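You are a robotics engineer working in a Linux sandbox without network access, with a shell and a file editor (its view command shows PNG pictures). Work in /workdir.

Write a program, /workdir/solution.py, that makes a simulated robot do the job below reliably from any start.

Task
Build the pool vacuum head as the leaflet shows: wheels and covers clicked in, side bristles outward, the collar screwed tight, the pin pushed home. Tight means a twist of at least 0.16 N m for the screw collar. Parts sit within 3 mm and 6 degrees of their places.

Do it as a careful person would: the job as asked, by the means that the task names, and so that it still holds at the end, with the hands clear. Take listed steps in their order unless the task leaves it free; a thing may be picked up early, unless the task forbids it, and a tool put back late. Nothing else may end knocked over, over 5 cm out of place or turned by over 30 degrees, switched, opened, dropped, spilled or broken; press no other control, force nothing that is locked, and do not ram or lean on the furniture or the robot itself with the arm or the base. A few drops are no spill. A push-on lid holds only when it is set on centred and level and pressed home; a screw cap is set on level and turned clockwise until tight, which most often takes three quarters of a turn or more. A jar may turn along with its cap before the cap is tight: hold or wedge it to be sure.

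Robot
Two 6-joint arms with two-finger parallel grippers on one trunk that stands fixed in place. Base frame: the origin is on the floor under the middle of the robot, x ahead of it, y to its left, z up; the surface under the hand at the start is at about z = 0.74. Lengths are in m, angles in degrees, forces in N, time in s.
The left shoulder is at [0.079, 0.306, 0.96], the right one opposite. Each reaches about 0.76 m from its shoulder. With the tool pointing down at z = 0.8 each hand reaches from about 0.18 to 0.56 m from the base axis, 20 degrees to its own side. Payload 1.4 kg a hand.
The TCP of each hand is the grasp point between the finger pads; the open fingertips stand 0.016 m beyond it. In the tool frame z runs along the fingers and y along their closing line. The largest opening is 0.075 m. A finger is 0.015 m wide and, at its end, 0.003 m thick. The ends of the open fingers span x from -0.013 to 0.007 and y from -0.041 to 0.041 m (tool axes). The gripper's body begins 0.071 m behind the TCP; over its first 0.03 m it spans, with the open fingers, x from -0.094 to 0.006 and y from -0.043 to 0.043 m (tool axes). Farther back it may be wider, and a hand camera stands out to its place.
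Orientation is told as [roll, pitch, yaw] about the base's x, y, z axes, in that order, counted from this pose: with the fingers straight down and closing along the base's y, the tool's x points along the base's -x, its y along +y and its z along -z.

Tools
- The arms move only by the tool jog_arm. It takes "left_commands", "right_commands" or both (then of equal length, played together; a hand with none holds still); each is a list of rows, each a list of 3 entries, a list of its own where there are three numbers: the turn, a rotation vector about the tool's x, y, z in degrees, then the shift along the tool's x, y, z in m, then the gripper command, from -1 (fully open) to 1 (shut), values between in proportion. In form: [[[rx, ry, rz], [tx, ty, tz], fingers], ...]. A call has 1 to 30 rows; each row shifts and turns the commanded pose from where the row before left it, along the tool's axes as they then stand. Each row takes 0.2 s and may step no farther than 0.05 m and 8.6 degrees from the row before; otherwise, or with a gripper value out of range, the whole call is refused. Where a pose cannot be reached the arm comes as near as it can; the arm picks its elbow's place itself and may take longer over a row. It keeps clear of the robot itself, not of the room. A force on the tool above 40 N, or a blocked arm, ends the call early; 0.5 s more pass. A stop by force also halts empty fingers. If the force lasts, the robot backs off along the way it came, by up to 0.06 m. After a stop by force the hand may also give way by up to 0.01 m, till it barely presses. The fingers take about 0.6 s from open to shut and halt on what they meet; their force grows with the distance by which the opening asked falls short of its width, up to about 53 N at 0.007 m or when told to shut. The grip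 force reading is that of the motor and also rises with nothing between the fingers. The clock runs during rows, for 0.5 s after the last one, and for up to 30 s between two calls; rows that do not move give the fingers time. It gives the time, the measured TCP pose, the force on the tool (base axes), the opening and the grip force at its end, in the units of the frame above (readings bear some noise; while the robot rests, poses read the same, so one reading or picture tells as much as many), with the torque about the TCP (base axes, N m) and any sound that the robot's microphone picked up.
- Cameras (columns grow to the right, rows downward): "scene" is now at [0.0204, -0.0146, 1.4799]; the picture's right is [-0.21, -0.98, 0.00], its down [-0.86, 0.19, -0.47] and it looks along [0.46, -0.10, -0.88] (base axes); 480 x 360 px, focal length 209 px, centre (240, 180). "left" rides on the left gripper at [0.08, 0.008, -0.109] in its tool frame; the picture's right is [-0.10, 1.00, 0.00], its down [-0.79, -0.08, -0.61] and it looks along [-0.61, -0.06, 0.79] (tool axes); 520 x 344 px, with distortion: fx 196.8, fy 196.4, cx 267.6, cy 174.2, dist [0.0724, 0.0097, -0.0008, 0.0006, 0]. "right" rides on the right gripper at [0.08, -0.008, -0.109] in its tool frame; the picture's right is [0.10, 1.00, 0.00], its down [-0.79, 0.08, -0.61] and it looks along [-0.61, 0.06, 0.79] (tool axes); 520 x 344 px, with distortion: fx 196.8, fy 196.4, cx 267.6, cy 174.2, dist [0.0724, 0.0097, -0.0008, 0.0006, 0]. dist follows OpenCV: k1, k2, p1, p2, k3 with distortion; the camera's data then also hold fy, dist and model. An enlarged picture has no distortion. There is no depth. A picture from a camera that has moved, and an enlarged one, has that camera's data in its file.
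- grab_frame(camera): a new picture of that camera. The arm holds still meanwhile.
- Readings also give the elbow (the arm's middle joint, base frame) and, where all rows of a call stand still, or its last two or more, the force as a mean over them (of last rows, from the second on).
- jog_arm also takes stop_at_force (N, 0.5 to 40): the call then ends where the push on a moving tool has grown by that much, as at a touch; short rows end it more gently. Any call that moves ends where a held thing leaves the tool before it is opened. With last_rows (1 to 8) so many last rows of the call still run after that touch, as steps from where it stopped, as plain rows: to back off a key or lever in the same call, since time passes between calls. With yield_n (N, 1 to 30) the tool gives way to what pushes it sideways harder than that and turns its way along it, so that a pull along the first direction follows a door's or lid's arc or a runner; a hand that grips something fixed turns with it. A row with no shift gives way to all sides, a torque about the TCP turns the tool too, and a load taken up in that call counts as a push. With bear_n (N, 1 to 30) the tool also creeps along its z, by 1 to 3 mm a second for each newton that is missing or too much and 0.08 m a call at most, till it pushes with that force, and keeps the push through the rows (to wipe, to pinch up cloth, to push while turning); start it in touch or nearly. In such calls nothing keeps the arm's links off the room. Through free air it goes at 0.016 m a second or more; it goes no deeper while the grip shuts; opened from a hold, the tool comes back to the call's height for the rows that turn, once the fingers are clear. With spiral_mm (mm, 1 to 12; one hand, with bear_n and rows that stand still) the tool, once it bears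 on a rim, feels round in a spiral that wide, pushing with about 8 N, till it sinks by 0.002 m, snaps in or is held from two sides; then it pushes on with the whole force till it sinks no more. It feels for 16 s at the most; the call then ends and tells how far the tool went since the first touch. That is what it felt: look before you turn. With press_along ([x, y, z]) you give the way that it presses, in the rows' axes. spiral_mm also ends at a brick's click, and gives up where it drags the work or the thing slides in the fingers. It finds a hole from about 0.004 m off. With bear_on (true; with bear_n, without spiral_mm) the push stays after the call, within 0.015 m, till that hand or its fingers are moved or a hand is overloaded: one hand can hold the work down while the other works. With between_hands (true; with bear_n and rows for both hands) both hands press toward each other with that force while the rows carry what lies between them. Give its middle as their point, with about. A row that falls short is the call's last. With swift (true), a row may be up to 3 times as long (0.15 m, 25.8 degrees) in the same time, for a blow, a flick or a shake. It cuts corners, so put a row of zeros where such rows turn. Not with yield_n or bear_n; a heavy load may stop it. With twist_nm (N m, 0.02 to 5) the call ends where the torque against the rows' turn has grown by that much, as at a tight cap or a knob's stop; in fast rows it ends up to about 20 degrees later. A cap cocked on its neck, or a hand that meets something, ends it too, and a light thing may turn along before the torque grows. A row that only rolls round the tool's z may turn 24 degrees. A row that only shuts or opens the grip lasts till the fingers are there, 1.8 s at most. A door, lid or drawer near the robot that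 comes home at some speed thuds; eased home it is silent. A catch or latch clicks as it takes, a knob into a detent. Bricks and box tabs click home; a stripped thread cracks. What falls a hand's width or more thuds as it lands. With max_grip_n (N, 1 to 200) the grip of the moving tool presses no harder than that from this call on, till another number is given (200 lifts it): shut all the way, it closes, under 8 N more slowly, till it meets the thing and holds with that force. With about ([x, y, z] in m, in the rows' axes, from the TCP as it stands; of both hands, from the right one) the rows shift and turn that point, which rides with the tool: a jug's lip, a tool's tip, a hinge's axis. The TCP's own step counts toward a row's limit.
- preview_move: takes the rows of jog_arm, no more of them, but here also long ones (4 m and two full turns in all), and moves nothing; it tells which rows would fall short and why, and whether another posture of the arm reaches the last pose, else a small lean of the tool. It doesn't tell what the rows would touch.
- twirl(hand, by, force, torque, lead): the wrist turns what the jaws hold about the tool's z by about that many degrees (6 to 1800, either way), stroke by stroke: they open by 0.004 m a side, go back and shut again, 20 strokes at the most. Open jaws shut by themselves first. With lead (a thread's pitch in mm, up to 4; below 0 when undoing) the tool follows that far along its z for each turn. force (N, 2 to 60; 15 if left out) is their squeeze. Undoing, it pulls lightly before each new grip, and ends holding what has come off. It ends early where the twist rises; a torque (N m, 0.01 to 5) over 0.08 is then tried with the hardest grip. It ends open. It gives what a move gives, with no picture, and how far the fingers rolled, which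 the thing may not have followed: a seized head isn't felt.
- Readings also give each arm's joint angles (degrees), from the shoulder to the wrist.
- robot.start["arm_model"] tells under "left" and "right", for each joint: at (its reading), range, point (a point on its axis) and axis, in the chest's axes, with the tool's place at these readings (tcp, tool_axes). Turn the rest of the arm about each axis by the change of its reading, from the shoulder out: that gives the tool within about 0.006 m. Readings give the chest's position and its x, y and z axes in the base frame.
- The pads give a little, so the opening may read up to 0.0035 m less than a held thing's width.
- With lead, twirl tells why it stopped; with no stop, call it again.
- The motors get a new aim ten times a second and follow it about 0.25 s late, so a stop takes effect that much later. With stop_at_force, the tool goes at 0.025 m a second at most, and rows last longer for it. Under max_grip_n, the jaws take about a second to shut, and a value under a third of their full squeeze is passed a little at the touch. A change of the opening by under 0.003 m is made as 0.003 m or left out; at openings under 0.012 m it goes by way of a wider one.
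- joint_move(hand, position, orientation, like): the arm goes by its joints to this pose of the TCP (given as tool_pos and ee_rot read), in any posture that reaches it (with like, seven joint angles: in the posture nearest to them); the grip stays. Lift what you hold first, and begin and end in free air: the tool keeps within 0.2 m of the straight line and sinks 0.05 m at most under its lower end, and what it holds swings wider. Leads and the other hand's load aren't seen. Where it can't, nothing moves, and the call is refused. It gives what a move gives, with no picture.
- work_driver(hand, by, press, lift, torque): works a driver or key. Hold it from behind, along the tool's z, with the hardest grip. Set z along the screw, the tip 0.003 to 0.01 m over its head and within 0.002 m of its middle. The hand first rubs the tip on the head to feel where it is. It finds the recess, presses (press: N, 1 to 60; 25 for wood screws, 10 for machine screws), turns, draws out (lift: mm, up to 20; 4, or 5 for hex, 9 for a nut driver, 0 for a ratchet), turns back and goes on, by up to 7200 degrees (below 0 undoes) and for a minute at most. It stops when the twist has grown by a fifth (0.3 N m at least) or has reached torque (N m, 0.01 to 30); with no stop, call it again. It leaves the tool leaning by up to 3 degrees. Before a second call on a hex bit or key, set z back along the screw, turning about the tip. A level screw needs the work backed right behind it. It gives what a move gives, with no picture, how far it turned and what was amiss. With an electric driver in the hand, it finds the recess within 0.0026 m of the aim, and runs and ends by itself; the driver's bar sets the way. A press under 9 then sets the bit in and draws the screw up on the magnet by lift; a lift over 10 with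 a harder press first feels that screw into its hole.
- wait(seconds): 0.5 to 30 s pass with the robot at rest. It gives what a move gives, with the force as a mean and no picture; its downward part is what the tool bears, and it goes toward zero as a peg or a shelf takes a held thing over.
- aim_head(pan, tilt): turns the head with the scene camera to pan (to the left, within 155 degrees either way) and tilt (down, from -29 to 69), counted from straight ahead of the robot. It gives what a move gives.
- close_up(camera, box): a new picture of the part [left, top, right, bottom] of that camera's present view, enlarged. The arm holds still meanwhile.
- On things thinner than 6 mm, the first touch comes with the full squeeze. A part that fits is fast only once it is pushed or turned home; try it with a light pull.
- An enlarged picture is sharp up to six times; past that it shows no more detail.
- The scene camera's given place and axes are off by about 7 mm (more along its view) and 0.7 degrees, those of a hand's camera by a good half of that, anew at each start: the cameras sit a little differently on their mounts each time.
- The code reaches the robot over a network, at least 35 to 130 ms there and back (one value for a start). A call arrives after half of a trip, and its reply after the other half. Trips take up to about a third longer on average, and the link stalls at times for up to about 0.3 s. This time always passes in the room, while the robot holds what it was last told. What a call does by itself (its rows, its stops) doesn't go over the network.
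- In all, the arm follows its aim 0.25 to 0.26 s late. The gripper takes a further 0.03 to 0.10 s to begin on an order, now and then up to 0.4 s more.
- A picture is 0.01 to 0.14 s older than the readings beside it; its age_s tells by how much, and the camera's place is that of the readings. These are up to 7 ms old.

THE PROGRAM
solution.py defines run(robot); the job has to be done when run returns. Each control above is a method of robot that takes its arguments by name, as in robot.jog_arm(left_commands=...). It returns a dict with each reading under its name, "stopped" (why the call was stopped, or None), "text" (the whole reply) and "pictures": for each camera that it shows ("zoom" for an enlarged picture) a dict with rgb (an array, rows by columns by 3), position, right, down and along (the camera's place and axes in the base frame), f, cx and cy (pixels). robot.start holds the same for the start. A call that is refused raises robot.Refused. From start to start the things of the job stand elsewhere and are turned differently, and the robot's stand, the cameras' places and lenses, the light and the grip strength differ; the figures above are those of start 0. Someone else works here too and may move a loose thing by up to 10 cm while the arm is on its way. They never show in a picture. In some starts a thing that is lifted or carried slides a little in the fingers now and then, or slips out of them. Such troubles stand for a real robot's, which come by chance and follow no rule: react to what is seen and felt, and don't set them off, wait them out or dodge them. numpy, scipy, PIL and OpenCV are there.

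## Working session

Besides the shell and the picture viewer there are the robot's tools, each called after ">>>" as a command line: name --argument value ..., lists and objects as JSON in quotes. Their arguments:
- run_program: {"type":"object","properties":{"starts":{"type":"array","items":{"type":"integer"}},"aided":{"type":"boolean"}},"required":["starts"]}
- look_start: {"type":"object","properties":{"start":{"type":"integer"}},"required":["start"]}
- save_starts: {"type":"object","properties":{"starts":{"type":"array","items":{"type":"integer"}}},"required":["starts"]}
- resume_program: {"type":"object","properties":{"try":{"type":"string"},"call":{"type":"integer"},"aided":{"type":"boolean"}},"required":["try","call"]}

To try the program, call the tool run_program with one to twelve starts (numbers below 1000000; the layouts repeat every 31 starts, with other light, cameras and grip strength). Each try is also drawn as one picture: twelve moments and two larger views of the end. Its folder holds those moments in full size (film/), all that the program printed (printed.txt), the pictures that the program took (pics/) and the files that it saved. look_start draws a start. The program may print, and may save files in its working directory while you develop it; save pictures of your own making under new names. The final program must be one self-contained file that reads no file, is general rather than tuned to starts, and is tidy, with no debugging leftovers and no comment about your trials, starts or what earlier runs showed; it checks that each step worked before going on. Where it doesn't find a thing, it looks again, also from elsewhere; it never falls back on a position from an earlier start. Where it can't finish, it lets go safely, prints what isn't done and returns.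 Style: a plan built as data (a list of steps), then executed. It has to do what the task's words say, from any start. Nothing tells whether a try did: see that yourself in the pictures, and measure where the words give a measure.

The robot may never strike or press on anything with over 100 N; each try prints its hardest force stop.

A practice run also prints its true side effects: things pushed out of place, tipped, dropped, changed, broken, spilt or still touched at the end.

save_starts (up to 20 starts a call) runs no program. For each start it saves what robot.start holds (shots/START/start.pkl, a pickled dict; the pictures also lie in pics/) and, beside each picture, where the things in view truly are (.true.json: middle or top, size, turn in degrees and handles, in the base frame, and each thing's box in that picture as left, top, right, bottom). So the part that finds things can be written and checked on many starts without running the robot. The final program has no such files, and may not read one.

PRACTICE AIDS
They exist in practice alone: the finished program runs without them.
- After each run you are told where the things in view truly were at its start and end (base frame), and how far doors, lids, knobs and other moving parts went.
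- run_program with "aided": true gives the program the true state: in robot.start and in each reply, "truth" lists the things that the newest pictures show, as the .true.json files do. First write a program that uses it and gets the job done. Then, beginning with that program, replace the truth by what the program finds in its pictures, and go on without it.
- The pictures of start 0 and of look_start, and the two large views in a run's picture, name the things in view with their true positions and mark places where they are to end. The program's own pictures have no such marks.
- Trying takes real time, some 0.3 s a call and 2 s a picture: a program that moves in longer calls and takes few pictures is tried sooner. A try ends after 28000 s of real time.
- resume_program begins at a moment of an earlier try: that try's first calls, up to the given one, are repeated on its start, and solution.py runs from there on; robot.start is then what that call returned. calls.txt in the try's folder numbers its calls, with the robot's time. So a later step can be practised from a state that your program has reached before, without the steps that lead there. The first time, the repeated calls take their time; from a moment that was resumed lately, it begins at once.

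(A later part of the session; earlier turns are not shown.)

```bash
cd /workdir; ls; wc -l src/*.py dev/*.py tools/*; ls runs | tail -30
```

```text
dev
pics
runs
shots
solution.py
src
start0
tmp
tools
   185 src/a_geometry.py
   276 src/b_models.py
   305 src/c_vision.py
   314 src/d_arm.py
   178 src/e_bench.py
   220 src/f_plan.py
   412 src/g_job.py
   126 src/h_steps.py
   109 dev/base.py
    20 dev/draw.py
    38 dev/f1.py
    23 dev/g1.py
    17 dev/g10.py
    22 dev/g11.py
    18 dev/g12.py
    29 dev/g13.py
    14 dev/g14.py
     8 dev/g15.py
    15 dev/g2.py
    16 dev/g3.py
    24 dev/g4.py
    20 dev/g5.py
    23 dev/g6.py
    30 dev/g7.py
    16 dev/g8.py
    18 dev/g9.py
    36 dev/geofit.py
    34 dev/geofit2.py
    27 dev/h1.py
    25 dev/h10.py
    20 dev/h11.py
     7 dev/h12.py
    23 dev/h13.py
    11 dev/h2.py
    14 dev/h3.py
     9 dev/h4.py
     5 dev/h5.py
     7 dev/h6.py
    27 dev/h7.py
    20 dev/h8.py
    16 dev/h9.py
    65 dev/hooks.py
    35 dev/i1.py
    16 dev/i2.py
    20 dev/i3.py
    38 dev/i4.py
     7 dev/i5.py
     9 dev/i6.py
    26 dev/j1.py
    18 dev/j2.py
    10 dev/j3.py
    12 dev/j4.py
     7 dev/j5.py
    26 dev/j6.py
    21 dev/k1.py
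    22 dev/k10.py
    16 dev/k2.py
    16 dev/k3.py
    29 dev/k4.py
    12 dev/k5.py
    14 dev/k6.py
    10 dev/k7.py
    17 dev/k8.py
    17 dev/k9.py
    12 dev/lib.py
    27 dev/lib2.py
    13 dev/main1.py
     2 dev/main2.py
    61 dev/mock.py
     6 dev/mv.py
    41 dev/parts.py
    22 dev/probe1.py
    37 dev/shapes.py
     6 dev/v1.py
     9 dev/v2.py
    12 dev/v3.py
     9 dev/v4.py
   165 dev/vis.py
    28 dev/x1.py
    18 dev/x2.py
    49 dev/x3.py
    45 dev/x4.py
    35 dev/x5.py
     5 dev/x6.py
    29 dev/x_nudge.py
    11 tools/build.py
     3 tools/lg.sh
    10 tools/mont.py
  3875 total
009_start40
009_start41
009_start43
009_start45
009_start47
009_start49
010_start31
010_start33
011_start31
011_start33
012_start31
012_start33
012_start40
012_start49
013_start31
013_start33
013_start34
013_start35
013_start40
013_start49
014_start31
014_start33
014_start34
014_start35
014_start40
014_start49
015_start31
015_start33
015_start34
015_start40
```

```bash
cd /workdir; cat src/a_geometry.py src/b_models.py
```

```text
from contextlib import suppress
from dataclasses import dataclass, replace
from functools import lru_cache

import cv2
import numpy as np
from scipy.optimize import least_squares
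from scipy.spatial import ConvexHull
from scipy.spatial.transform import Rotation

MM = 1e-3
DEG = np.pi / 180
TABLE = 0.74
UP = np.array([0.0, 0.0, 1.0])
DOWN = np.diag([-1.0, 1.0, -1.0])


# ---------------------------------------------------------------- geometry

def rot(v):
    """The rotation matrix of a rotation vector."""
    a = np.sqrt(v[0] ** 2 + v[1] ** 2 + v[2] ** 2) + 1e-12
    K = np.array([[0, -v[2], v[1]], [v[2], 0, -v[0]], [-v[1], v[0], 0]]) / a
    return np.eye(3) + np.sin(a) * K + (1 - np.cos(a)) * K @ K


def rx(a):
    return rot((a, 0, 0))


def ry(a):
    return rot((0, a, 0))


def rz(a):
    return rot((0, 0, a))


def rotvec(R):
    return Rotation.from_matrix(R).as_rotvec()


def angle(R):
    return np.arccos(np.clip((np.trace(R) - 1) / 2, -1, 1))


def turn_onto(a, b):
    """The least rotation that takes direction a to direction b."""
    v = np.cross(a, b)
    return rot(unit(v) * np.arctan2(norm(v), np.dot(a, b)))


def norm(v):
    return float(np.linalg.norm(v))


def unit(v):
    return np.asarray(v) / (norm(v) + 1e-12)


def pose(p=(0, 0, 0), R=None):
    T = np.eye(4)
    T[:3, 3] = p
    if R is not None:
        T[:3, :3] = R
    return T


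def inv(T):
    return pose(-T[:3, :3].T @ T[:3, 3], T[:3, :3].T)


def shifted(T, d):
    return pose(T[:3, 3] + d, T[:3, :3])


def turned(T, R):
    """The pose T turned about its own origin by R, given in the outer frame."""
    return pose(T[:3, 3], R @ T[:3, :3])


def apply(T, P):
    return P @ T[:3, :3].T + T[:3, 3]


def offset(A, B):
    """Shift and turn, in the outer frame, that take pose A to pose B."""
    return np.r_[B[:3, 3] - A[:3, 3], rotvec(B[:3, :3] @ A[:3, :3].T)]


def moved(T, x):
    return pose(T[:3, 3] + x[:3], rot(x[3:]) @ T[:3, :3])


def circle(n, start=0.0):
    a = (np.arange(n) + start) * 2 * np.pi / n
    return np.c_[np.cos(a), np.sin(a)]


def grid(*axes):
    return np.stack(np.meshgrid(*axes, indexing='ij'), -1).reshape(-1, len(axes))


AXES = {'z': np.eye(3), 'x': np.eye(3)[[2, 0, 1]], 'y': np.eye(3)[[1, 2, 0]]}


class Shape:
    """Convex solids, which hide what is behind them, and the edges that a picture shows. Built in mm."""

    def __init__(self):
        self.corners, self.planes, self.lines, self.rims, self.barrels = [], [], [], [], []

    def solid(self, points):
        points = np.array(points, float) * MM
        planes = ConvexHull(points).equations
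        self.corners.append(points)
        self.planes.append(planes[np.unique(planes.round(6), axis=0, return_index=True)[1]].astype(np.float32))

    def path(self, points):
        points = np.array(points, float) * MM
        self.lines += zip(points, points[1:])

    def loop(self, points):
        self.path([*points, points[0]])

    def prism(self, outline, axis, lo, hi, edges=True):
        a, b = (np.array([[u, v, w] for u, v in outline], float) @ AXES[axis].T for w in (lo, hi))
        self.solid(np.r_[a, b])
        if edges:
            self.loop(a)
            self.loop(b)
            self.lines += zip(a * MM, b * MM)

    def box(self, x, y, z, edges=True):
        self.prism([(x[0], y[0]), (x[1], y[0]), (x[1], y[1]), (x[0], y[1])], 'z', *z, edges)

    def rim(self, r, height, axis='z', at=(0, 0)):
        self.rims.append((AXES[axis], np.array([*at, height]) * MM, r * MM))

    def drum(self, r, lo, hi, axis='z', at=(0, 0), rims=(0, 1), bore=0):
        """A cylinder, or a tube where a bore is given."""
        ring = circle(16)
        if bore:
            for a, b in zip(ring, np.roll(ring, 1, 0)):
                self.prism(np.array([a * r, b * r, b * bore * 1.02, a * bore * 1.02]) + at, axis, lo, hi, False)
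        else:
            self.prism(ring * r + at, axis, lo, hi, False)
        for i in rims:
            self.rim(r, (lo, hi)[i], axis, at)
        self.barrels.append((AXES[axis], np.array(at) * MM, r * MM, lo * MM, hi * MM))

    def samples(self, eye, gap):
        """Points on the edges and on the outlines of round sides as seen from eye, and their tangents."""
        lines, points, tangents = list(self.lines), [], []
        for A, at, r, lo, hi in self.barrels:
            e = (eye @ A)[:2] - at
            for side in (-1, 1):
                a = np.arctan2(e[1], e[0]) + side * np.arccos(r / max(norm(e), r * 1.001))
                c = at + r * np.array([np.cos(a), np.sin(a)])
                lines.append((A @ [*c, lo], A @ [*c, hi]))
        a, b = np.array(lines).transpose(1, 0, 2)
        length = np.linalg.norm(b - a, axis=1)
        n = np.floor(length / gap + 0.37).astype(int)
        i = np.repeat(np.arange(len(n)), n)
        t = (np.arange(n.sum()) - np.repeat(np.cumsum(n) - n, n) + 0.5) / n[i]
        points.append(a[i] + t[:, None] * (b - a)[i])
        tangents.append((b - a)[i] / length[i, None])
        for A, centre, r in self.rims:
            c = circle(max(6, int(2 * np.pi * r / gap)), 0.3)
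            points.append((centre + r * c @ np.eye(3)[:2]) @ A.T)
            tangents.append(c @ [[0, 1, 0], [-1, 0, 0]] @ A.T)
        return np.vstack(points), np.vstack(tangents)

    def hides(self, P, eye, grow=-0.12 * MM):
        """Which of the points P a solid, grown by so much, hides from eye."""
        if not len(P) or not self.planes:
            return np.zeros(len(P), bool)
        E = np.vstack(self.planes) - np.float32([0, 0, 0, grow])
        first = np.cumsum([0] + [len(e) for e in self.planes[:-1]])
        a = E[:, :3] @ P.T.astype(np.float32) + E[:, 3:]
        b = (E[:, :3] @ eye.astype(np.float32) + E[:, 3])[:, None]
        t = a / np.where(a == b, np.float32(1e-9), a - b)
        enter = np.maximum.reduceat(np.where(a > 0, np.where(b > 0, 9, t), 0), first)
        leave = np.minimum.reduceat(np.where(b > 0, t, 1), first)
        return (enter < leave).any(0)


# ---------------------------------------------------------------- the things, in mm

PLATE = 16 * MM
SIGNS = (-1, 1)
CORNERS = [(1, 1), (1, -1), (-1, 1), (-1, -1)]


def oblong(x, y, half_x, half_y, z):
    return [(x + a * half_x, y + b * half_y, z) for a, b in ((-1, -1), (1, -1), (1, 1), (-1, 1))]


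def wall(shape, axis, inner, side, span, thick, high, bevel):
    """A wall along an axis, from `inner` outward to that side, with a lead-in on its inner top edge."""
    outer = inner + side * thick
    section = [(inner, 0), (outer, 0), (outer, high), (inner + side * bevel, high), (inner, high - 1.5 * bevel)]
    shape.prism(section if axis == 'x' else [(v, u) for u, v in section], axis, *span)


def plate_shape():
    s = Shape()
    s.loop(oblong(0, 0, 75, 180, 0))
    s.box((-75, 75), (-180, 180), (-5.6, 0), False)
    for a, b in CORNERS:
        s.loop(oblong(36 * a, 134 * b, 21.5, 8.5, 0))
    return s


def deck_shape():
    s = plate_shape()
    s.loop(oblong(0, 0, 75, 180, -5.6))
    for a, b in CORNERS:
        x, slot, frame = 36 * a, 134 * b, 77 * b
        for c in SIGNS:
            wall(s, 'x', slot + 17.2 * c, c, (x - 8.05, x + 8.05), 4.25, 10.6, 1.6)
            for d in SIGNS:
                wall(s, 'y', x + 3.8 * d, d, (slot + 8.9 * c, slot + 17.4 * c), 4.25, 10.6, 1.6)
            wall(s, 'x', frame + 27.4 * c, c, (x - 18.7, x + 18.7), 3.3, 5, 1.3)
            wall(s, 'y', x + 15.4 * c, c, (frame - 27.4, frame + 27.4), 3.3, 5, 1.3)
    for c in SIGNS:
        s.box((-22, 22), (169 * c - 1.95, 169 * c + 1.95), (0, 17.2))
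        s.box((54 + 11.67 * c, 54 + 14.17 * c), (-12.3, 12.3), (0, 15.6))
        s.rim(4.4, 5.9 * c, 'y', (34.2, 54))
    s.box((43.2, 64.8), (-5.9, 5.9), (0, 43.85))
    s.box((48.4, 59.6), (18.7, 22.25), (0, 39.65))
    s.drum(21.85, 0, 16, rims=(0,))
    s.drum(22.1, 16, 29.7, rims=(1,))
    s.drum(21.85, 29.7, 32.6, rims=(1,))
    s.drum(16.45, 32.6, 45.5)
    s.prism(circle(16) * 15.3, 'z', 45.5, 47.1, False)
    s.rim(15.3, 47.1)
    s.rim(13.3, 47.1)
    return s


def wheel_shape():
    s = Shape()
    s.drum(20, -5.85, 5.85, 'y')
    s.prism(circle(16) * 18.8, 'y', -7.06, 7.06, False)
    s.drum(3.5, -17.4, 17.4, 'y')
    for c in SIGNS:
        s.rim(15.9, 7.06 * c, 'y')
        s.rim(18.8, 7.06 * c, 'y')
    return s


def block_shape(x, y, z):
    s = Shape()
    s.box((-x, x), (-y, y), (-z, z))
    return s


def weight_shape():
    s = block_shape(14.8, 26.8, 8.45)
    for c in SIGNS:
        s.path([(4.8 * c, -10, 8.45), (4.8 * c, 10, 8.45)])
    return s


def brush_shape():
    s = block_shape(28.5, 8.33, 11.84)
    s.box((-25.55, 25.55), (8.33, 21.2), (-8.5, 1.5))
    return s


def ring_shape():
    s = Shape()
    s.drum(21.5, -1.8, 1.8, bore=16.93)
    for c in SIGNS:
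        s.rim(16.93, 1.8 * c)
    return s


def swivel_shape():
    s = Shape()
    s.drum(21.3, -29, -27)
    s.drum(19.2, -27, 27, rims=(0,))
    s.prism(circle(16) * 18.3, 'z', 27, 29, False)
    s.rim(18.3, 29)
    s.rim(15.9, 29)
    return s


def collar_shape():
    s = Shape()
    s.drum(27.5, -11.9, 11.9)
    s.rim(19.9, 11.9)
    return s


def fork_shape():
    s = Shape()
    s.drum(14, -8.5, 62)
    s.rim(11.3, 62)
    s.box((-10.8, 10.8), (-12.3, 12.3), (-16.7, -8.5))
    for c in SIGNS:
        s.box((-10.8, 10.8), (6.5 * c, 12.3 * c), (-62, -16.7))
        s.rim(4.35, 12.3 * c, 'y', (-27.7, 0))
    return s


def pin_shape():
    s = block_shape(7.6, 9.5, 7.6)
    s.drum(3.9, 9.5, 38, 'y', rims=(0,))
    s.rim(2.4, 39.5, 'y')
    return s


def stand_shape():
    s = Shape()
    s.box((-27, 27), (-27, 27), (0, 3))
    s.box((-30, 30), (-9, 9), (3, 14))
    return s


def tray_shape():
    s = Shape()
    s.box((-135, 135), (-26, 26), (0, 3))
    for x in (-100, -33, 33, 100):
        s.box((x - 19, x + 19), (-11, 11), (3, 9))
    return s


def finger_shape(opening):
    """The fingers in the tool frame: their solids, and their outline as the hand's camera sees it."""
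    s = Shape()
    knuckle = [(8.2, 0, -12.3), (8.2, 7.4, -12.3), (-29, 0, -12.3), (-29, 4, -12.3)]
    for c in SIGNS:
        def placed(points):
            return [(x, c * (opening / MM / 2 + thick), z) for x, thick, z in points]
        s.solid(placed([(7, 0, 16), (7.8, 2.6, 15.7), (-3.5, 0, 16), (-3.5, 2.6, 15.7), *knuckle]))
        s.solid(placed([(8.5, 22, -47.6), (8.5, 1, -66), (8.5, 22, -66), (-60, 2, -47), (-60, 12, -66), *knuckle]))
        s.path(placed([(-45.4, 2.1, -30), (-16.1, 0.1, 1.7), (-3.45, 0.1, 15.9), (7, 0.1, 16), (7.8, 2.58, 15.7),
                       (8.2, 7.42, -12.3), (8.5, 22, -47.6)]))
    return s


def hand_shape(opening):
    s = finger_shape(opening)
    s.box((-94, 8), (-47, 47), (-135, -66), False)
    return s


def spins(axis, degrees):
    return [rot(np.eye(3)['xyz'.index(axis)] * a * DEG) for a in degrees]


def seat(x, y, z, yaw=0):
    return pose(np.array([x, y, z]) * MM, rz(yaw * DEG))


@dataclass
class Pinch:
    """A way to hold a part: the fingertips' place and the tool's axes in the part's frame."""
    tool: np.ndarray
    width: float
    cost: float
    fits: bool


def pinches(at, width, headings, leans=range(-30, 51, 10), cost=0.0, fits=True, frame=np.eye(3)):
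    """Holds from above at that point, closing along the y of each heading; `fits` if they serve at the seat."""
    return [Pinch(pose(np.array(at) * MM, frame @ rz(h * DEG) @ ry(-a * DEG) @ DOWN) @ pose(-FINGERTIPS),
                  width * MM, cost, fits) for h in headings for a in leans]


@dataclass(eq=False)
class Kind:
    name: str
    shape: Shape
    tone: str
    period: int                                         # yaw after which it looks the same; 0 if round
    plain: float                                        # the rating at which a picture plainly shows it
    pinches: list = ()
    seats: list = ()                                    # its places in the deck's frame
    gates: tuple = ()                                   # mm before the seat at which it must be lined up
    pushes: tuple = (6,)                                # N with which it is pushed home, in turn
    clicks: bool = False
    squeeze: float = 50
    same: list = (np.eye(3),)                           # turns that leave it as it is
    either: list = None                                 # those of them that the hand may have at the seat
    rests: list = (np.eye(3),)                          # the ways it can lie
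    inward: tuple = (0, 0, -1)
    steady: int = 1                                     # how many of them it may be set down in
    floor: float = 0.0                                  # the height of what it lies on at first
    short: float = 0                                    # mm before the seat at which it is let go
    weight: float = 0.2
    aim: float = 1.5                                    # mm by which the fingers may miss their place on it
    slack: float = 0.8                                  # mm by which it may be out of line at the first gate
    zoom: float = 2.2

    @property
    def nose(self):
        """How far, in mm, its leading end is from its origin."""
        return (np.vstack(self.shape.corners) @ self.inward).max() / MM

    def top(self, T):
        return apply(T, np.vstack(self.shape.corners))[:, 2].max()

    def bottom(self, T):
        return apply(T, np.vstack(self.shape.corners))[:, 2].min()

    def lying(self, R, x, y, floor=None):
        floor = self.floor if floor is None else floor
        return pose((x, y, TABLE + floor - (np.vstack(self.shape.corners) @ R[2]).min()), R)

    def settled(self, T):
        """The pose T, tilted to the nearest of the ways to lie."""
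        up = T[2, :3]
        rests = [S @ R[2] for R in self.rests for S in self.same]
        return turned(T, turn_onto(T[:3, :3] @ max(rests, key=lambda rest: rest @ up), UP))

    def like(self, T, other):
        """Of the poses that look the same as T, the one turned most like the other."""
        twins = HALF if self.period == 180 and len(self.same) == 1 else self.same
        return pose(T[:3, 3], min((T[:3, :3] @ S for S in twins), key=lambda R: angle(R.T @ other[:3, :3])))

    def guesses(self, x, y, step=15):
        return [self.lying(rz(a * DEG) @ R, x, y) for i, R in enumerate(self.rests)
                for a in range(0, 360 if i else max(1, self.period), step)]


FINGERTIPS = np.array([1.5, 0, 11]) * MM
ROUND, HALF = spins('z', range(0, 360, 15)), spins('z', (0, 180))

DECK = Kind('deck', deck_shape(), 'blue', 360, 1.3, floor=PLATE - 5.6 * MM)
DECK_PLATE = plate_shape()
TRAY = Kind('tray', tray_shape(), 'card', 180, 1.3)
STAND = Kind('stand', stand_shape(), 'card', 180, 1.1)
WHEEL = Kind('wheel', wheel_shape(), 'white', 180, 0.95,
             pinches((0, 0, 15), 14.1, [0]) + pinches((0, 0, 0), 40, [90], range(-90, 91, 10), 1, False),
             [seat(36 * a, 134 * b, 4.3) for a, b in CORNERS], gates=(26.5, 10), pushes=(10, 20), clicks=True, slack=1.1,
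             same=[S @ H for S in spins('y', range(0, 360, 15)) for H in HALF], either=HALF,
             rests=[np.eye(3), rx(56 * DEG)])
WEIGHT = Kind('weight', weight_shape(), 'grey', 180, 1.35,
              pinches((0, 0, 5.5), 29.6, [90]) + pinches((0, 0, 5.5), 53.6, [0], cost=1),
              [seat(36 * a, 77 * b, 8.45) for a, b in CORNERS], gates=(5,), weight=2.2, same=HALF)
COVER = Kind('cover', block_shape(18.4, 30.5, 7.5), 'yellow', 180, 1.5,
             pinches((0, 0, 3.5), 36.8, [90]) + pinches((0, 0, 3.5), 61, [0], cost=1.5),
             [seat(36 * a, 77 * b, 12.5) for a, b in CORNERS], gates=(12,), pushes=(10, 20), clicks=True,
             squeeze=40, same=HALF)
BRUSH = Kind('brush', brush_shape(), 'dark', 360, 1.45,
             pinches((0, 0, 4), 57, [90, 270]) + pinches((0, 0, 9.5), 16.7, [0, 180], cost=0.7),
             [seat(0, 169, 11.84), seat(0, -169, 11.84, 180)], gates=(17.2,), pushes=(10, 18))
RING = Kind('ring', ring_shape(), 'red', 0, 1.4, pinches((0, 0, 3), 43, [0], range(-20, 41, 10)),
            [seat(0, 0, 34.4)], gates=(14.5,), pushes=(), squeeze=10, same=ROUND, short=3.5, aim=0.8, floor=14 * MM)
SWIVEL = Kind('swivel', swivel_shape(), 'white', 0, 0.95, pinches((0, 0, 12), 38.4, [0]),
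              [seat(0, 0, 65.2)], gates=(11,), squeeze=30, same=ROUND)
COLLAR = Kind('collar', collar_shape(), 'dark', 0, 1.45, pinches((0, 0, 3), 55, [0], range(-10, 41, 10)),
              [seat(0, 0, 29.3)], gates=(77, 56, 12), pushes=(4,), squeeze=30, same=ROUND, short=4)
FORK = Kind('fork', fork_shape(), 'white', 180, 0.85, pinches((0, 0, 30), 28, range(0, 360, 15)),
            [seat(54, 0, 62)], gates=(44, 15.6), zoom=1.7)
PIN = Kind('pin', pin_shape(), 'orange', 360, 1.4, pinches((0, -2, 2), 15.2, [90, 270], range(-50, 51, 10)),
           [seat(54, -21.8, 34.2)], gates=(30, 24), pushes=(), inward=(0, 1, 0), short=8)
PARTS = [WHEEL, WEIGHT, COVER, BRUSH, RING, SWIVEL, COLLAR, FORK, PIN]
```

```bash
cd /workdir; cat src/c_vision.py
```

```text
# ---------------------------------------------------------------- pictures

def ramp(v, lo, hi):
    return np.clip((v - lo) / (hi - lo), 0, 1)


def given_pose(shot):
    axes = np.array([shot['right'], shot['down'], shot['along']]).T
    return pose(shot['position'], Rotation.from_matrix(axes).as_matrix())


class Picture:
    """A picture without distortion, taken from pose T, of things about `distance` away."""

    def __init__(self, shot, T, distance):
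        self.rgb, self.f, self.T, self.distance = shot['rgb'], shot['f'], T, distance
        self.centre = np.array([shot['cx'], shot['cy']]) - 0.5
        self.size = np.array(self.rgb.shape[1::-1])
        self.image = cv2.GaussianBlur(self.rgb.astype(np.float32), (0, 0), 0.7)
        self.maps = {}

    def pixels(self, C):
        return C[..., :2] / np.maximum(C[..., 2:], 1e-3) * self.f + self.centre

    def project(self, P):
        return self.pixels(apply(inv(self.T), P))

    def rays(self, u):
        return np.concatenate([(u - self.centre) / self.f, np.ones_like(u[..., :1])], -1) @ self.T[:3, :3].T

    def on_plane(self, u, point, normal=UP):
        rays = self.rays(u)
        return self.T[:3, 3] + rays * (np.dot(point - self.T[:3, 3], normal) / (rays @ normal))[..., None]

    def ground(self, z):
        """For every pixel, the point at that height which it shows; far away where it looks over it."""
        rays = self.rays(np.dstack(np.meshgrid(*(np.arange(n, dtype=float) for n in self.size))))
        return self.T[:3, 3] + rays * ((z - self.T[2, 3]) / np.minimum(rays[..., 2:], -0.01))

    def scale(self, point):
        """Pixels to the metre at that point."""
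        return self.f / max(0.08, self.T[:3, 2] @ (point - self.T[:3, 3]))

    def grain(self):
        """Two maps that tell the direction of edges: cosine and sine of twice its angle, faded where there is none."""
        if 'grain' not in self.maps:
            soft = cv2.GaussianBlur(np.sqrt(self.image + 4) * 16, (0, 0), 0.9)
            gx, gy = cv2.Sobel(soft, -1, 1, 0) / 8, cv2.Sobel(soft, -1, 0, 1) / 8
            xx, yy, xy = (gx * gx).sum(2), (gy * gy).sum(2), (gx * gy).sum(2)
            self.maps['grain'] = (xx - yy) / (xx + yy + 30), 2 * xy / (xx + yy + 30)
        return self.maps['grain']

    def tone(self, name):
        """How well each pixel has the named colour (0 to 1), taking the table around it as a neutral grey."""
        if name not in self.maps:
            if 'relative' not in self.maps:
                small = cv2.resize(self.rgb, None, fx=0.125, fy=0.125, interpolation=cv2.INTER_AREA)
                plain = (np.ptp(small, axis=2) < 0.22 * small.max(2)) & (small.max(2) > 70)
                small[~plain] = np.median(small[plain], 0) if plain.any() else 150
                ground = cv2.medianBlur(small, min(99, int(0.008 * self.f / self.distance) * 2 + 1))
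                ground = cv2.resize(cv2.blur(ground.astype(np.float32), (3, 3)), tuple(self.size))
                r, g, b = cv2.split(np.log(self.image + 10) - np.log(ground + 10))
                self.maps['relative'] = g, r - g, g - b
            self.maps[name] = TONES[name](*self.maps['relative']).astype(np.float32)
        return self.maps[name]

    def cover(self, shape, T):
        """The pixels that the shape's solids cover."""
        mask = np.zeros(self.rgb.shape[:2], np.uint8)
        for corners in shape.corners:
            u = np.clip(self.project(apply(T, corners)), -4000, 4000)
            cv2.fillConvexPoly(mask, cv2.convexHull(np.round(u * 16).astype(np.int32)), 1, shift=4)
        return mask


def neutral(red, yellow):
    return ramp(np.hypot(red, yellow), 0.35, 0.2)


TONES = {
    'blue': lambda light, red, yellow: ramp(-red - yellow, 0.35, 0.7),
    'yellow': lambda light, red, yellow: ramp(yellow - red, 0.3, 0.55) * ramp(red, 0.6, 0.45),
    'orange': lambda light, red, yellow: ramp(red, 0.38, 0.55) * ramp(yellow - 0.5 * red, -0.1, 0.1),
    'red': lambda light, red, yellow: ramp(red, 0.5, 0.8) * ramp(yellow - 0.5 * red, 0.1, -0.1),
    'card': lambda light, red, yellow: ramp(red + yellow, 0.3, 0.5) * ramp(red, 0.6, 0.45) * ramp(yellow, 1.0, 0.8),
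    'white': lambda light, red, yellow: ramp(light, 0.03, 0.25) * neutral(red, yellow),
    'grey': lambda light, red, yellow: ramp(-red - yellow, 0.025, 0.065) * neutral(red, yellow) * ramp(light, -1.4, -1),
    'dark': lambda light, red, yellow: ramp(-light - 2 * yellow, 0.3, 0.7) * ramp(red, 0.5, 0.3),
}


def visible(shape, T, pic, others=(), gap=5):
    """Edge points of the shape at T that the picture shows, gap pixels apart: points, pixels and normals there."""
    eye, M = apply(inv(T), pic.T[:3, 3]), inv(pic.T) @ T
    P, tangent = shape.samples(eye, gap / pic.scale(T[:3, 3]))
    C = apply(M, P)
    u = pic.pixels(C)
    i = np.flatnonzero((C[:, 2] > 0.02) & (u > 3).all(1) & (u < pic.size - 4).all(1))
    for other, at in others:
        i = i[~other.hides(apply(inv(at) @ T, P[i]), apply(inv(at), pic.T[:3, 3]), 0.6 * MM)]
    i = i[~shape.hides(P[i], eye)]
    t = (pic.pixels(C[i] + 1e-4 * tangent[i] @ M[:3, :3].T) - u[i]) * C[i, 2:] / (1e-4 * pic.f)
    length = np.linalg.norm(t, axis=1)
    keep = length > 0.2
    return P[i[keep]], u[i[keep]], t[keep, ::-1] * [-1, 1] / length[keep, None]


def read(image, u):
    return image[tuple(np.clip(np.round(u).astype(int), 0, np.array(image.shape[1::-1]) - 1).T[::-1])]


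def window_sum(image, u, weights, reach):
    """For every shift within reach, the weighted sum of the image at the shifted pixels u."""
    if not len(u):
        return np.zeros((2 * reach + 1, 2 * reach + 1), np.float32)
    u = np.round(u).astype(int)
    lo, hi = u.min(0), u.max(0) + 1
    kernel = np.zeros((hi - lo)[::-1], np.float32)
    np.add.at(kernel, tuple((u - lo).T[::-1]), weights)
    patch = cv2.warpAffine(image, np.float32([[1, 0, reach - lo[0]], [0, 1, reach - lo[1]]]),
                           tuple(hi - lo + 2 * reach), flags=cv2.INTER_NEAREST)
    return cv2.matchTemplate(patch, kernel, cv2.TM_CCORR)


def likeness(shape, tone, T, pic, others=(), reach=0):
    """For every shift within reach: how well the shape's edges, and the colour step at its outline, suit the picture."""
    _, u, n = visible(shape, T, pic, others, 3)
    if len(u) < 8:
        return np.zeros((2, 2 * reach + 1, 2 * reach + 1))
    cos, sin = pic.grain()
    edges = (window_sum(cos, u, n[:, 0] ** 2 - n[:, 1] ** 2, reach) + window_sum(sin, u, 2 * n[:, 0] * n[:, 1], reach))
    mask = pic.cover(shape, T)
    inward = read(mask, u + 2 * n).astype(np.float32) - read(mask, u - 2 * n)
    colour = window_sum(pic.tone(tone), np.r_[u + 2 * n, u - 2 * n], np.r_[inward, -inward], reach)
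    return np.array([edges / len(u), colour / max(8, abs(inward).sum())])


def search(shape, tone, guesses, pic, others, reach, normal=UP):
    """Slides each guessed pose by up to reach (m) in the plane of that normal; gives (score, pose), best first."""
    found = []
    for T in guesses:
        pixels = int(np.ceil(reach * pic.scale(T[:3, 3])))
        fall = np.linspace(-1, 1, 2 * pixels + 1) ** 2
        score = likeness(shape, tone, T, pic, others, pixels).sum(0) - 0.04 * (fall + fall[:, None])
        shift = np.array(np.unravel_index(score.argmax(), score.shape)[::-1]) - pixels
        seen = visible(shape, T, pic, (), 12)[0]
        middle = apply(T, seen.mean(0)) if len(seen) else T[:3, 3]
        found.append((score.max(), shifted(T, pic.on_plane(pic.project(middle) + shift, middle, normal) - middle)))
    return sorted(found, key=lambda f: -f[0])


def edge_marks(image, u, n, reach):
    """The strongest steps of colour along the normals n: their offsets in pixels and their strengths."""
    along = np.arange(-reach - 2, reach + 3, dtype=np.float32)
    steps = []
    for side in (-1.5, 0, 1.5):
        xy = ((u + side * n[:, ::-1] * [1, -1])[:, None] + along[:, None] * n[:, None]).astype(np.float32)
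        v = cv2.remap(image, xy, None, cv2.INTER_LINEAR, borderMode=cv2.BORDER_REPLICATE).reshape(*xy.shape[:2], -1)
        steps.append((v[:, 2:] - v[:, :-2]) * 4 / np.sqrt(v.mean(1, keepdims=True) + 4))
    m = np.linalg.norm(sum(steps) / 3, axis=2) - 0.5 * np.linalg.norm(steps[0] - steps[2], axis=2)
    a, b, c = m[:, :-2], m[:, 1:-1], m[:, 2:]
    peak = np.where((b > a) & (b >= c) & (b > 1.6), b, 0)
    place = along[2:-2] + np.clip(0.5 * (a - c) / np.minimum(a - 2 * b + c, -1e-6), -0.5, 0.5)
    best = np.argsort(-peak * np.exp(-0.5 * (along[2:-2] / reach) ** 2), axis=1)[:, :4]
    return np.take_along_axis(place, best, 1), np.take_along_axis(peak, best, 1)


def choose_marks(residual, strength, sigma):
    """For each edge point the mark that suits it best: its residual and its weight."""
    weight = strength / (strength + 5) * np.exp(-0.5 * (residual / sigma) ** 2)
    best = weight.argmax(1)[:, None]
    return np.take_along_axis(residual, best, 1)[:, 0], np.take_along_axis(weight, best, 1)[:, 0]


def slopes(pic, T, P, n):
    """The pixels of the shape's points P, and how a shift and a turn of the shape move them along their normals."""
    arms = P @ T[:3, :3].T
    C = apply(inv(pic.T), arms + T[:3, 3])
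    g = np.c_[n, -(n * C[:, :2]).sum(1) / C[:, 2]] * (pic.f / C[:, 2:]) @ pic.T[:3, :3].T
    return pic.pixels(C), np.c_[g, np.cross(arms, g)]


def belief(shift, turn, R=np.eye(3)):
    """The information matrix of a pose that is known to so many mm and degrees along and about the axes R."""
    A = np.kron(np.eye(2), R)
    return A @ np.diag(np.r_[np.ones(3) * shift * MM, np.ones(3) * turn * DEG] ** -2) @ A.T


class Outline:
    """The edges of a shape that some pictures show from about the pose T; with a tone, its silhouette in that tone."""

    def __init__(self, shape, T, pics, others=(), tone=None, gap=5):
        self.views = []
        for pic in pics:
            P, u, n = visible(shape, T, pic, others, gap)
            if tone and len(P):
                mask = pic.cover(shape, T)
                outer = read(mask, u + 2 * n) != read(mask, u - 2 * n)
                P, n = P[outer], n[outer]
            if len(P):
                self.views.append((pic, pic.tone(tone) * 80 + 20 if tone else pic.image, P, n))

    def best(self, starts, info, step, margin, prior=None):
        """The best fit from these starts, and from hops of `step` mm as long as they better it by the margin."""
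        best = (starts[0], -1.0)
        for _ in range(5):
            found = max((self.fit(T, info, (3, 1.5, 0.8), prior) for T in starts), key=lambda f: f[1])
            if found[1] < best[1] + margin:
                break
            best, starts = found, [shifted(found[0], d * step * MM) for d in np.r_[np.eye(3), -np.eye(3)]]
        return best

    def fit(self, T, info, reaches, prior=None):
        """Moves the shape till its edges lie on those of the pictures, which are sought within the reaches (mm)
        in turn. Gives the pose and how well it fits (0 to 1)."""
        prior, quality = T if prior is None else prior, 0.0
        for reach in reaches if self.views else ():
            marks = []
            for pic, image, P, n in self.views:
                u, pixels = pic.project(apply(T, P)), max(2, round(reach * MM * pic.scale(apply(T, P.mean(0)))))
                marks.append((pic, P, u, n, pixels, *edge_marks(image, u, n, pixels)))
            for share in np.geomspace(0.6, 0.25, 5):
                H, b, weights = info.copy(), info @ offset(T, prior), []
                for pic, P, u, n, pixels, place, strength in marks:
                    now, J = slopes(pic, T, P, n)
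                    sigma = max(0.7, share * pixels)
                    residual, weight = choose_marks(place - ((now - u) * n).sum(1)[:, None], strength, sigma)
                    k = weight / (2 * sigma) ** 2
                    H += (J.T * k) @ J
                    b += J.T @ (k * residual)
                    weights.append(weight)
                T = moved(T, np.linalg.solve(H, b))
            quality = np.concatenate(weights).sum() / max(30, sum(map(len, weights)))
        return T, float(quality)


def fit(shape, T, pics, info, others=(), reaches=(3, 1.2, 0.5), prior=None, tone=None):
    """Fits the shape to the pictures, or to a tone in them; what it shows of itself is found anew halfway."""
    prior, half = T if prior is None else prior, (len(reaches) + 1) // 2
    for part in filter(None, (reaches[:half], reaches[half:])):
        T, quality = Outline(shape, T, pics, others, tone).fit(T, info, part, prior)
    return T, quality


def measure(shape, T, pics, info, others, prior=None):
    """Fits the shape to the pictures from about T, taking care not to settle on a neighbouring edge."""
    prior = T if prior is None else prior
    T = Outline(shape, T, pics, others).best([T], info, 2.5, 0.04, prior)[0]
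    return fit(shape, T, pics, info, others, (1.2, 0.6), prior)


def blobs(pic, kind, free, count):
    """The pixels in the free part of the picture at which patches of the kind's tone stand out most."""
    size = (0.05 if kind is DECK else 0.008) * pic.f / pic.distance
    tone = pic.tone(kind.tone) + (0.7 * pic.tone('dark') if kind.tone == 'white' else 0)
    tone = cv2.medianBlur(tone, 5)
    if kind is not DECK:
        tone = cv2.morphologyEx(tone, cv2.MORPH_TOPHAT, np.ones((int(9 * size),) * 2))
    tone = cv2.GaussianBlur(tone * free, (0, 0), size)
    rows, columns = np.nonzero((tone > 0.1) & (tone == cv2.dilate(tone, np.ones((int(size * 2) * 2 + 1,) * 2))))
    peaks = []
    for u in np.c_[columns, rows][np.argsort(-tone[rows, columns])].astype(float):
        if len(peaks) < count and all(norm(u - other) > 2.5 * size for other in peaks):
            peaks.append(u)
    return peaks


def rating(kind, T, quality, pic, others):
    """How plainly the picture shows the thing at T: by the fit, the edges, the outline's colour and the inside's."""
    edges, outline = likeness(kind.shape, kind.tone, T, pic, others).ravel()
    inside = pic.cover(kind.shape, T)
    return float(quality + edges + 0.5 * outline + 0.5 * cv2.mean(pic.tone(kind.tone), inside)[0])


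def match(kind, guesses, pic, others, reach, tries=3):
    """The best poses of a thing that lies within reach of one of the guesses: (rating, pose), best first."""
    found = []
    for _, T in search(kind.shape, kind.tone, guesses, pic, others, reach)[:tries]:
        T, quality = fit(kind.shape, T, [pic], belief((6, 6, 2), (1, 1, 10)), others, (5, 3, 2))
        found.append((rating(kind, T, quality, pic, others), T))
    return sorted(found, key=lambda f: -f[0])


def share_seen(shape, T, pic, others):
    """The share of the shape's edges that neither other things nor the picture's border cut off."""
    eye = apply(inv(T), pic.T[:3, 3])
    points = shape.samples(eye, 4 / pic.scale(T[:3, 3]))[0]
    return len(visible(shape, T, pic, others, 4)[0]) / max(1, (~shape.hides(points, eye)).sum())


def mosaic(robot):
    """The scene camera's view of the table, enlarged piece by piece and matched in brightness."""
    robot.aim_head(pan=0, tilt=60)
    whole = robot.grab_frame(camera='scene')['pictures']['scene']['rgb'].astype(np.float32)
    height, width = whole.shape[0] // 4, whole.shape[1] // 4
    shots, tiles = [], []
    for top, left in grid(np.arange(2) * height + whole.shape[0] * 5 // 18, np.arange(4) * width).tolist():
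        shots.append(robot.close_up(camera='scene', box=[left, top, left + width, top + height])['pictures']['zoom'])
        small = cv2.resize(shots[-1]['rgb'], (width, height), interpolation=cv2.INTER_AREA)
        gain = np.median((whole[top:top + height, left:left + width] + 5) / (small + 5.0), (0, 1))
        tiles.append(np.clip(shots[-1]['rgb'] * gain, 0, 255).astype(np.uint8))
    shot = dict(shots[0], rgb=np.vstack([np.hstack(tiles[:4]), np.hstack(tiles[4:])]))
    return Picture(shot, given_pose(shot), (shot['position'][2] - TABLE) * 1.15)
```

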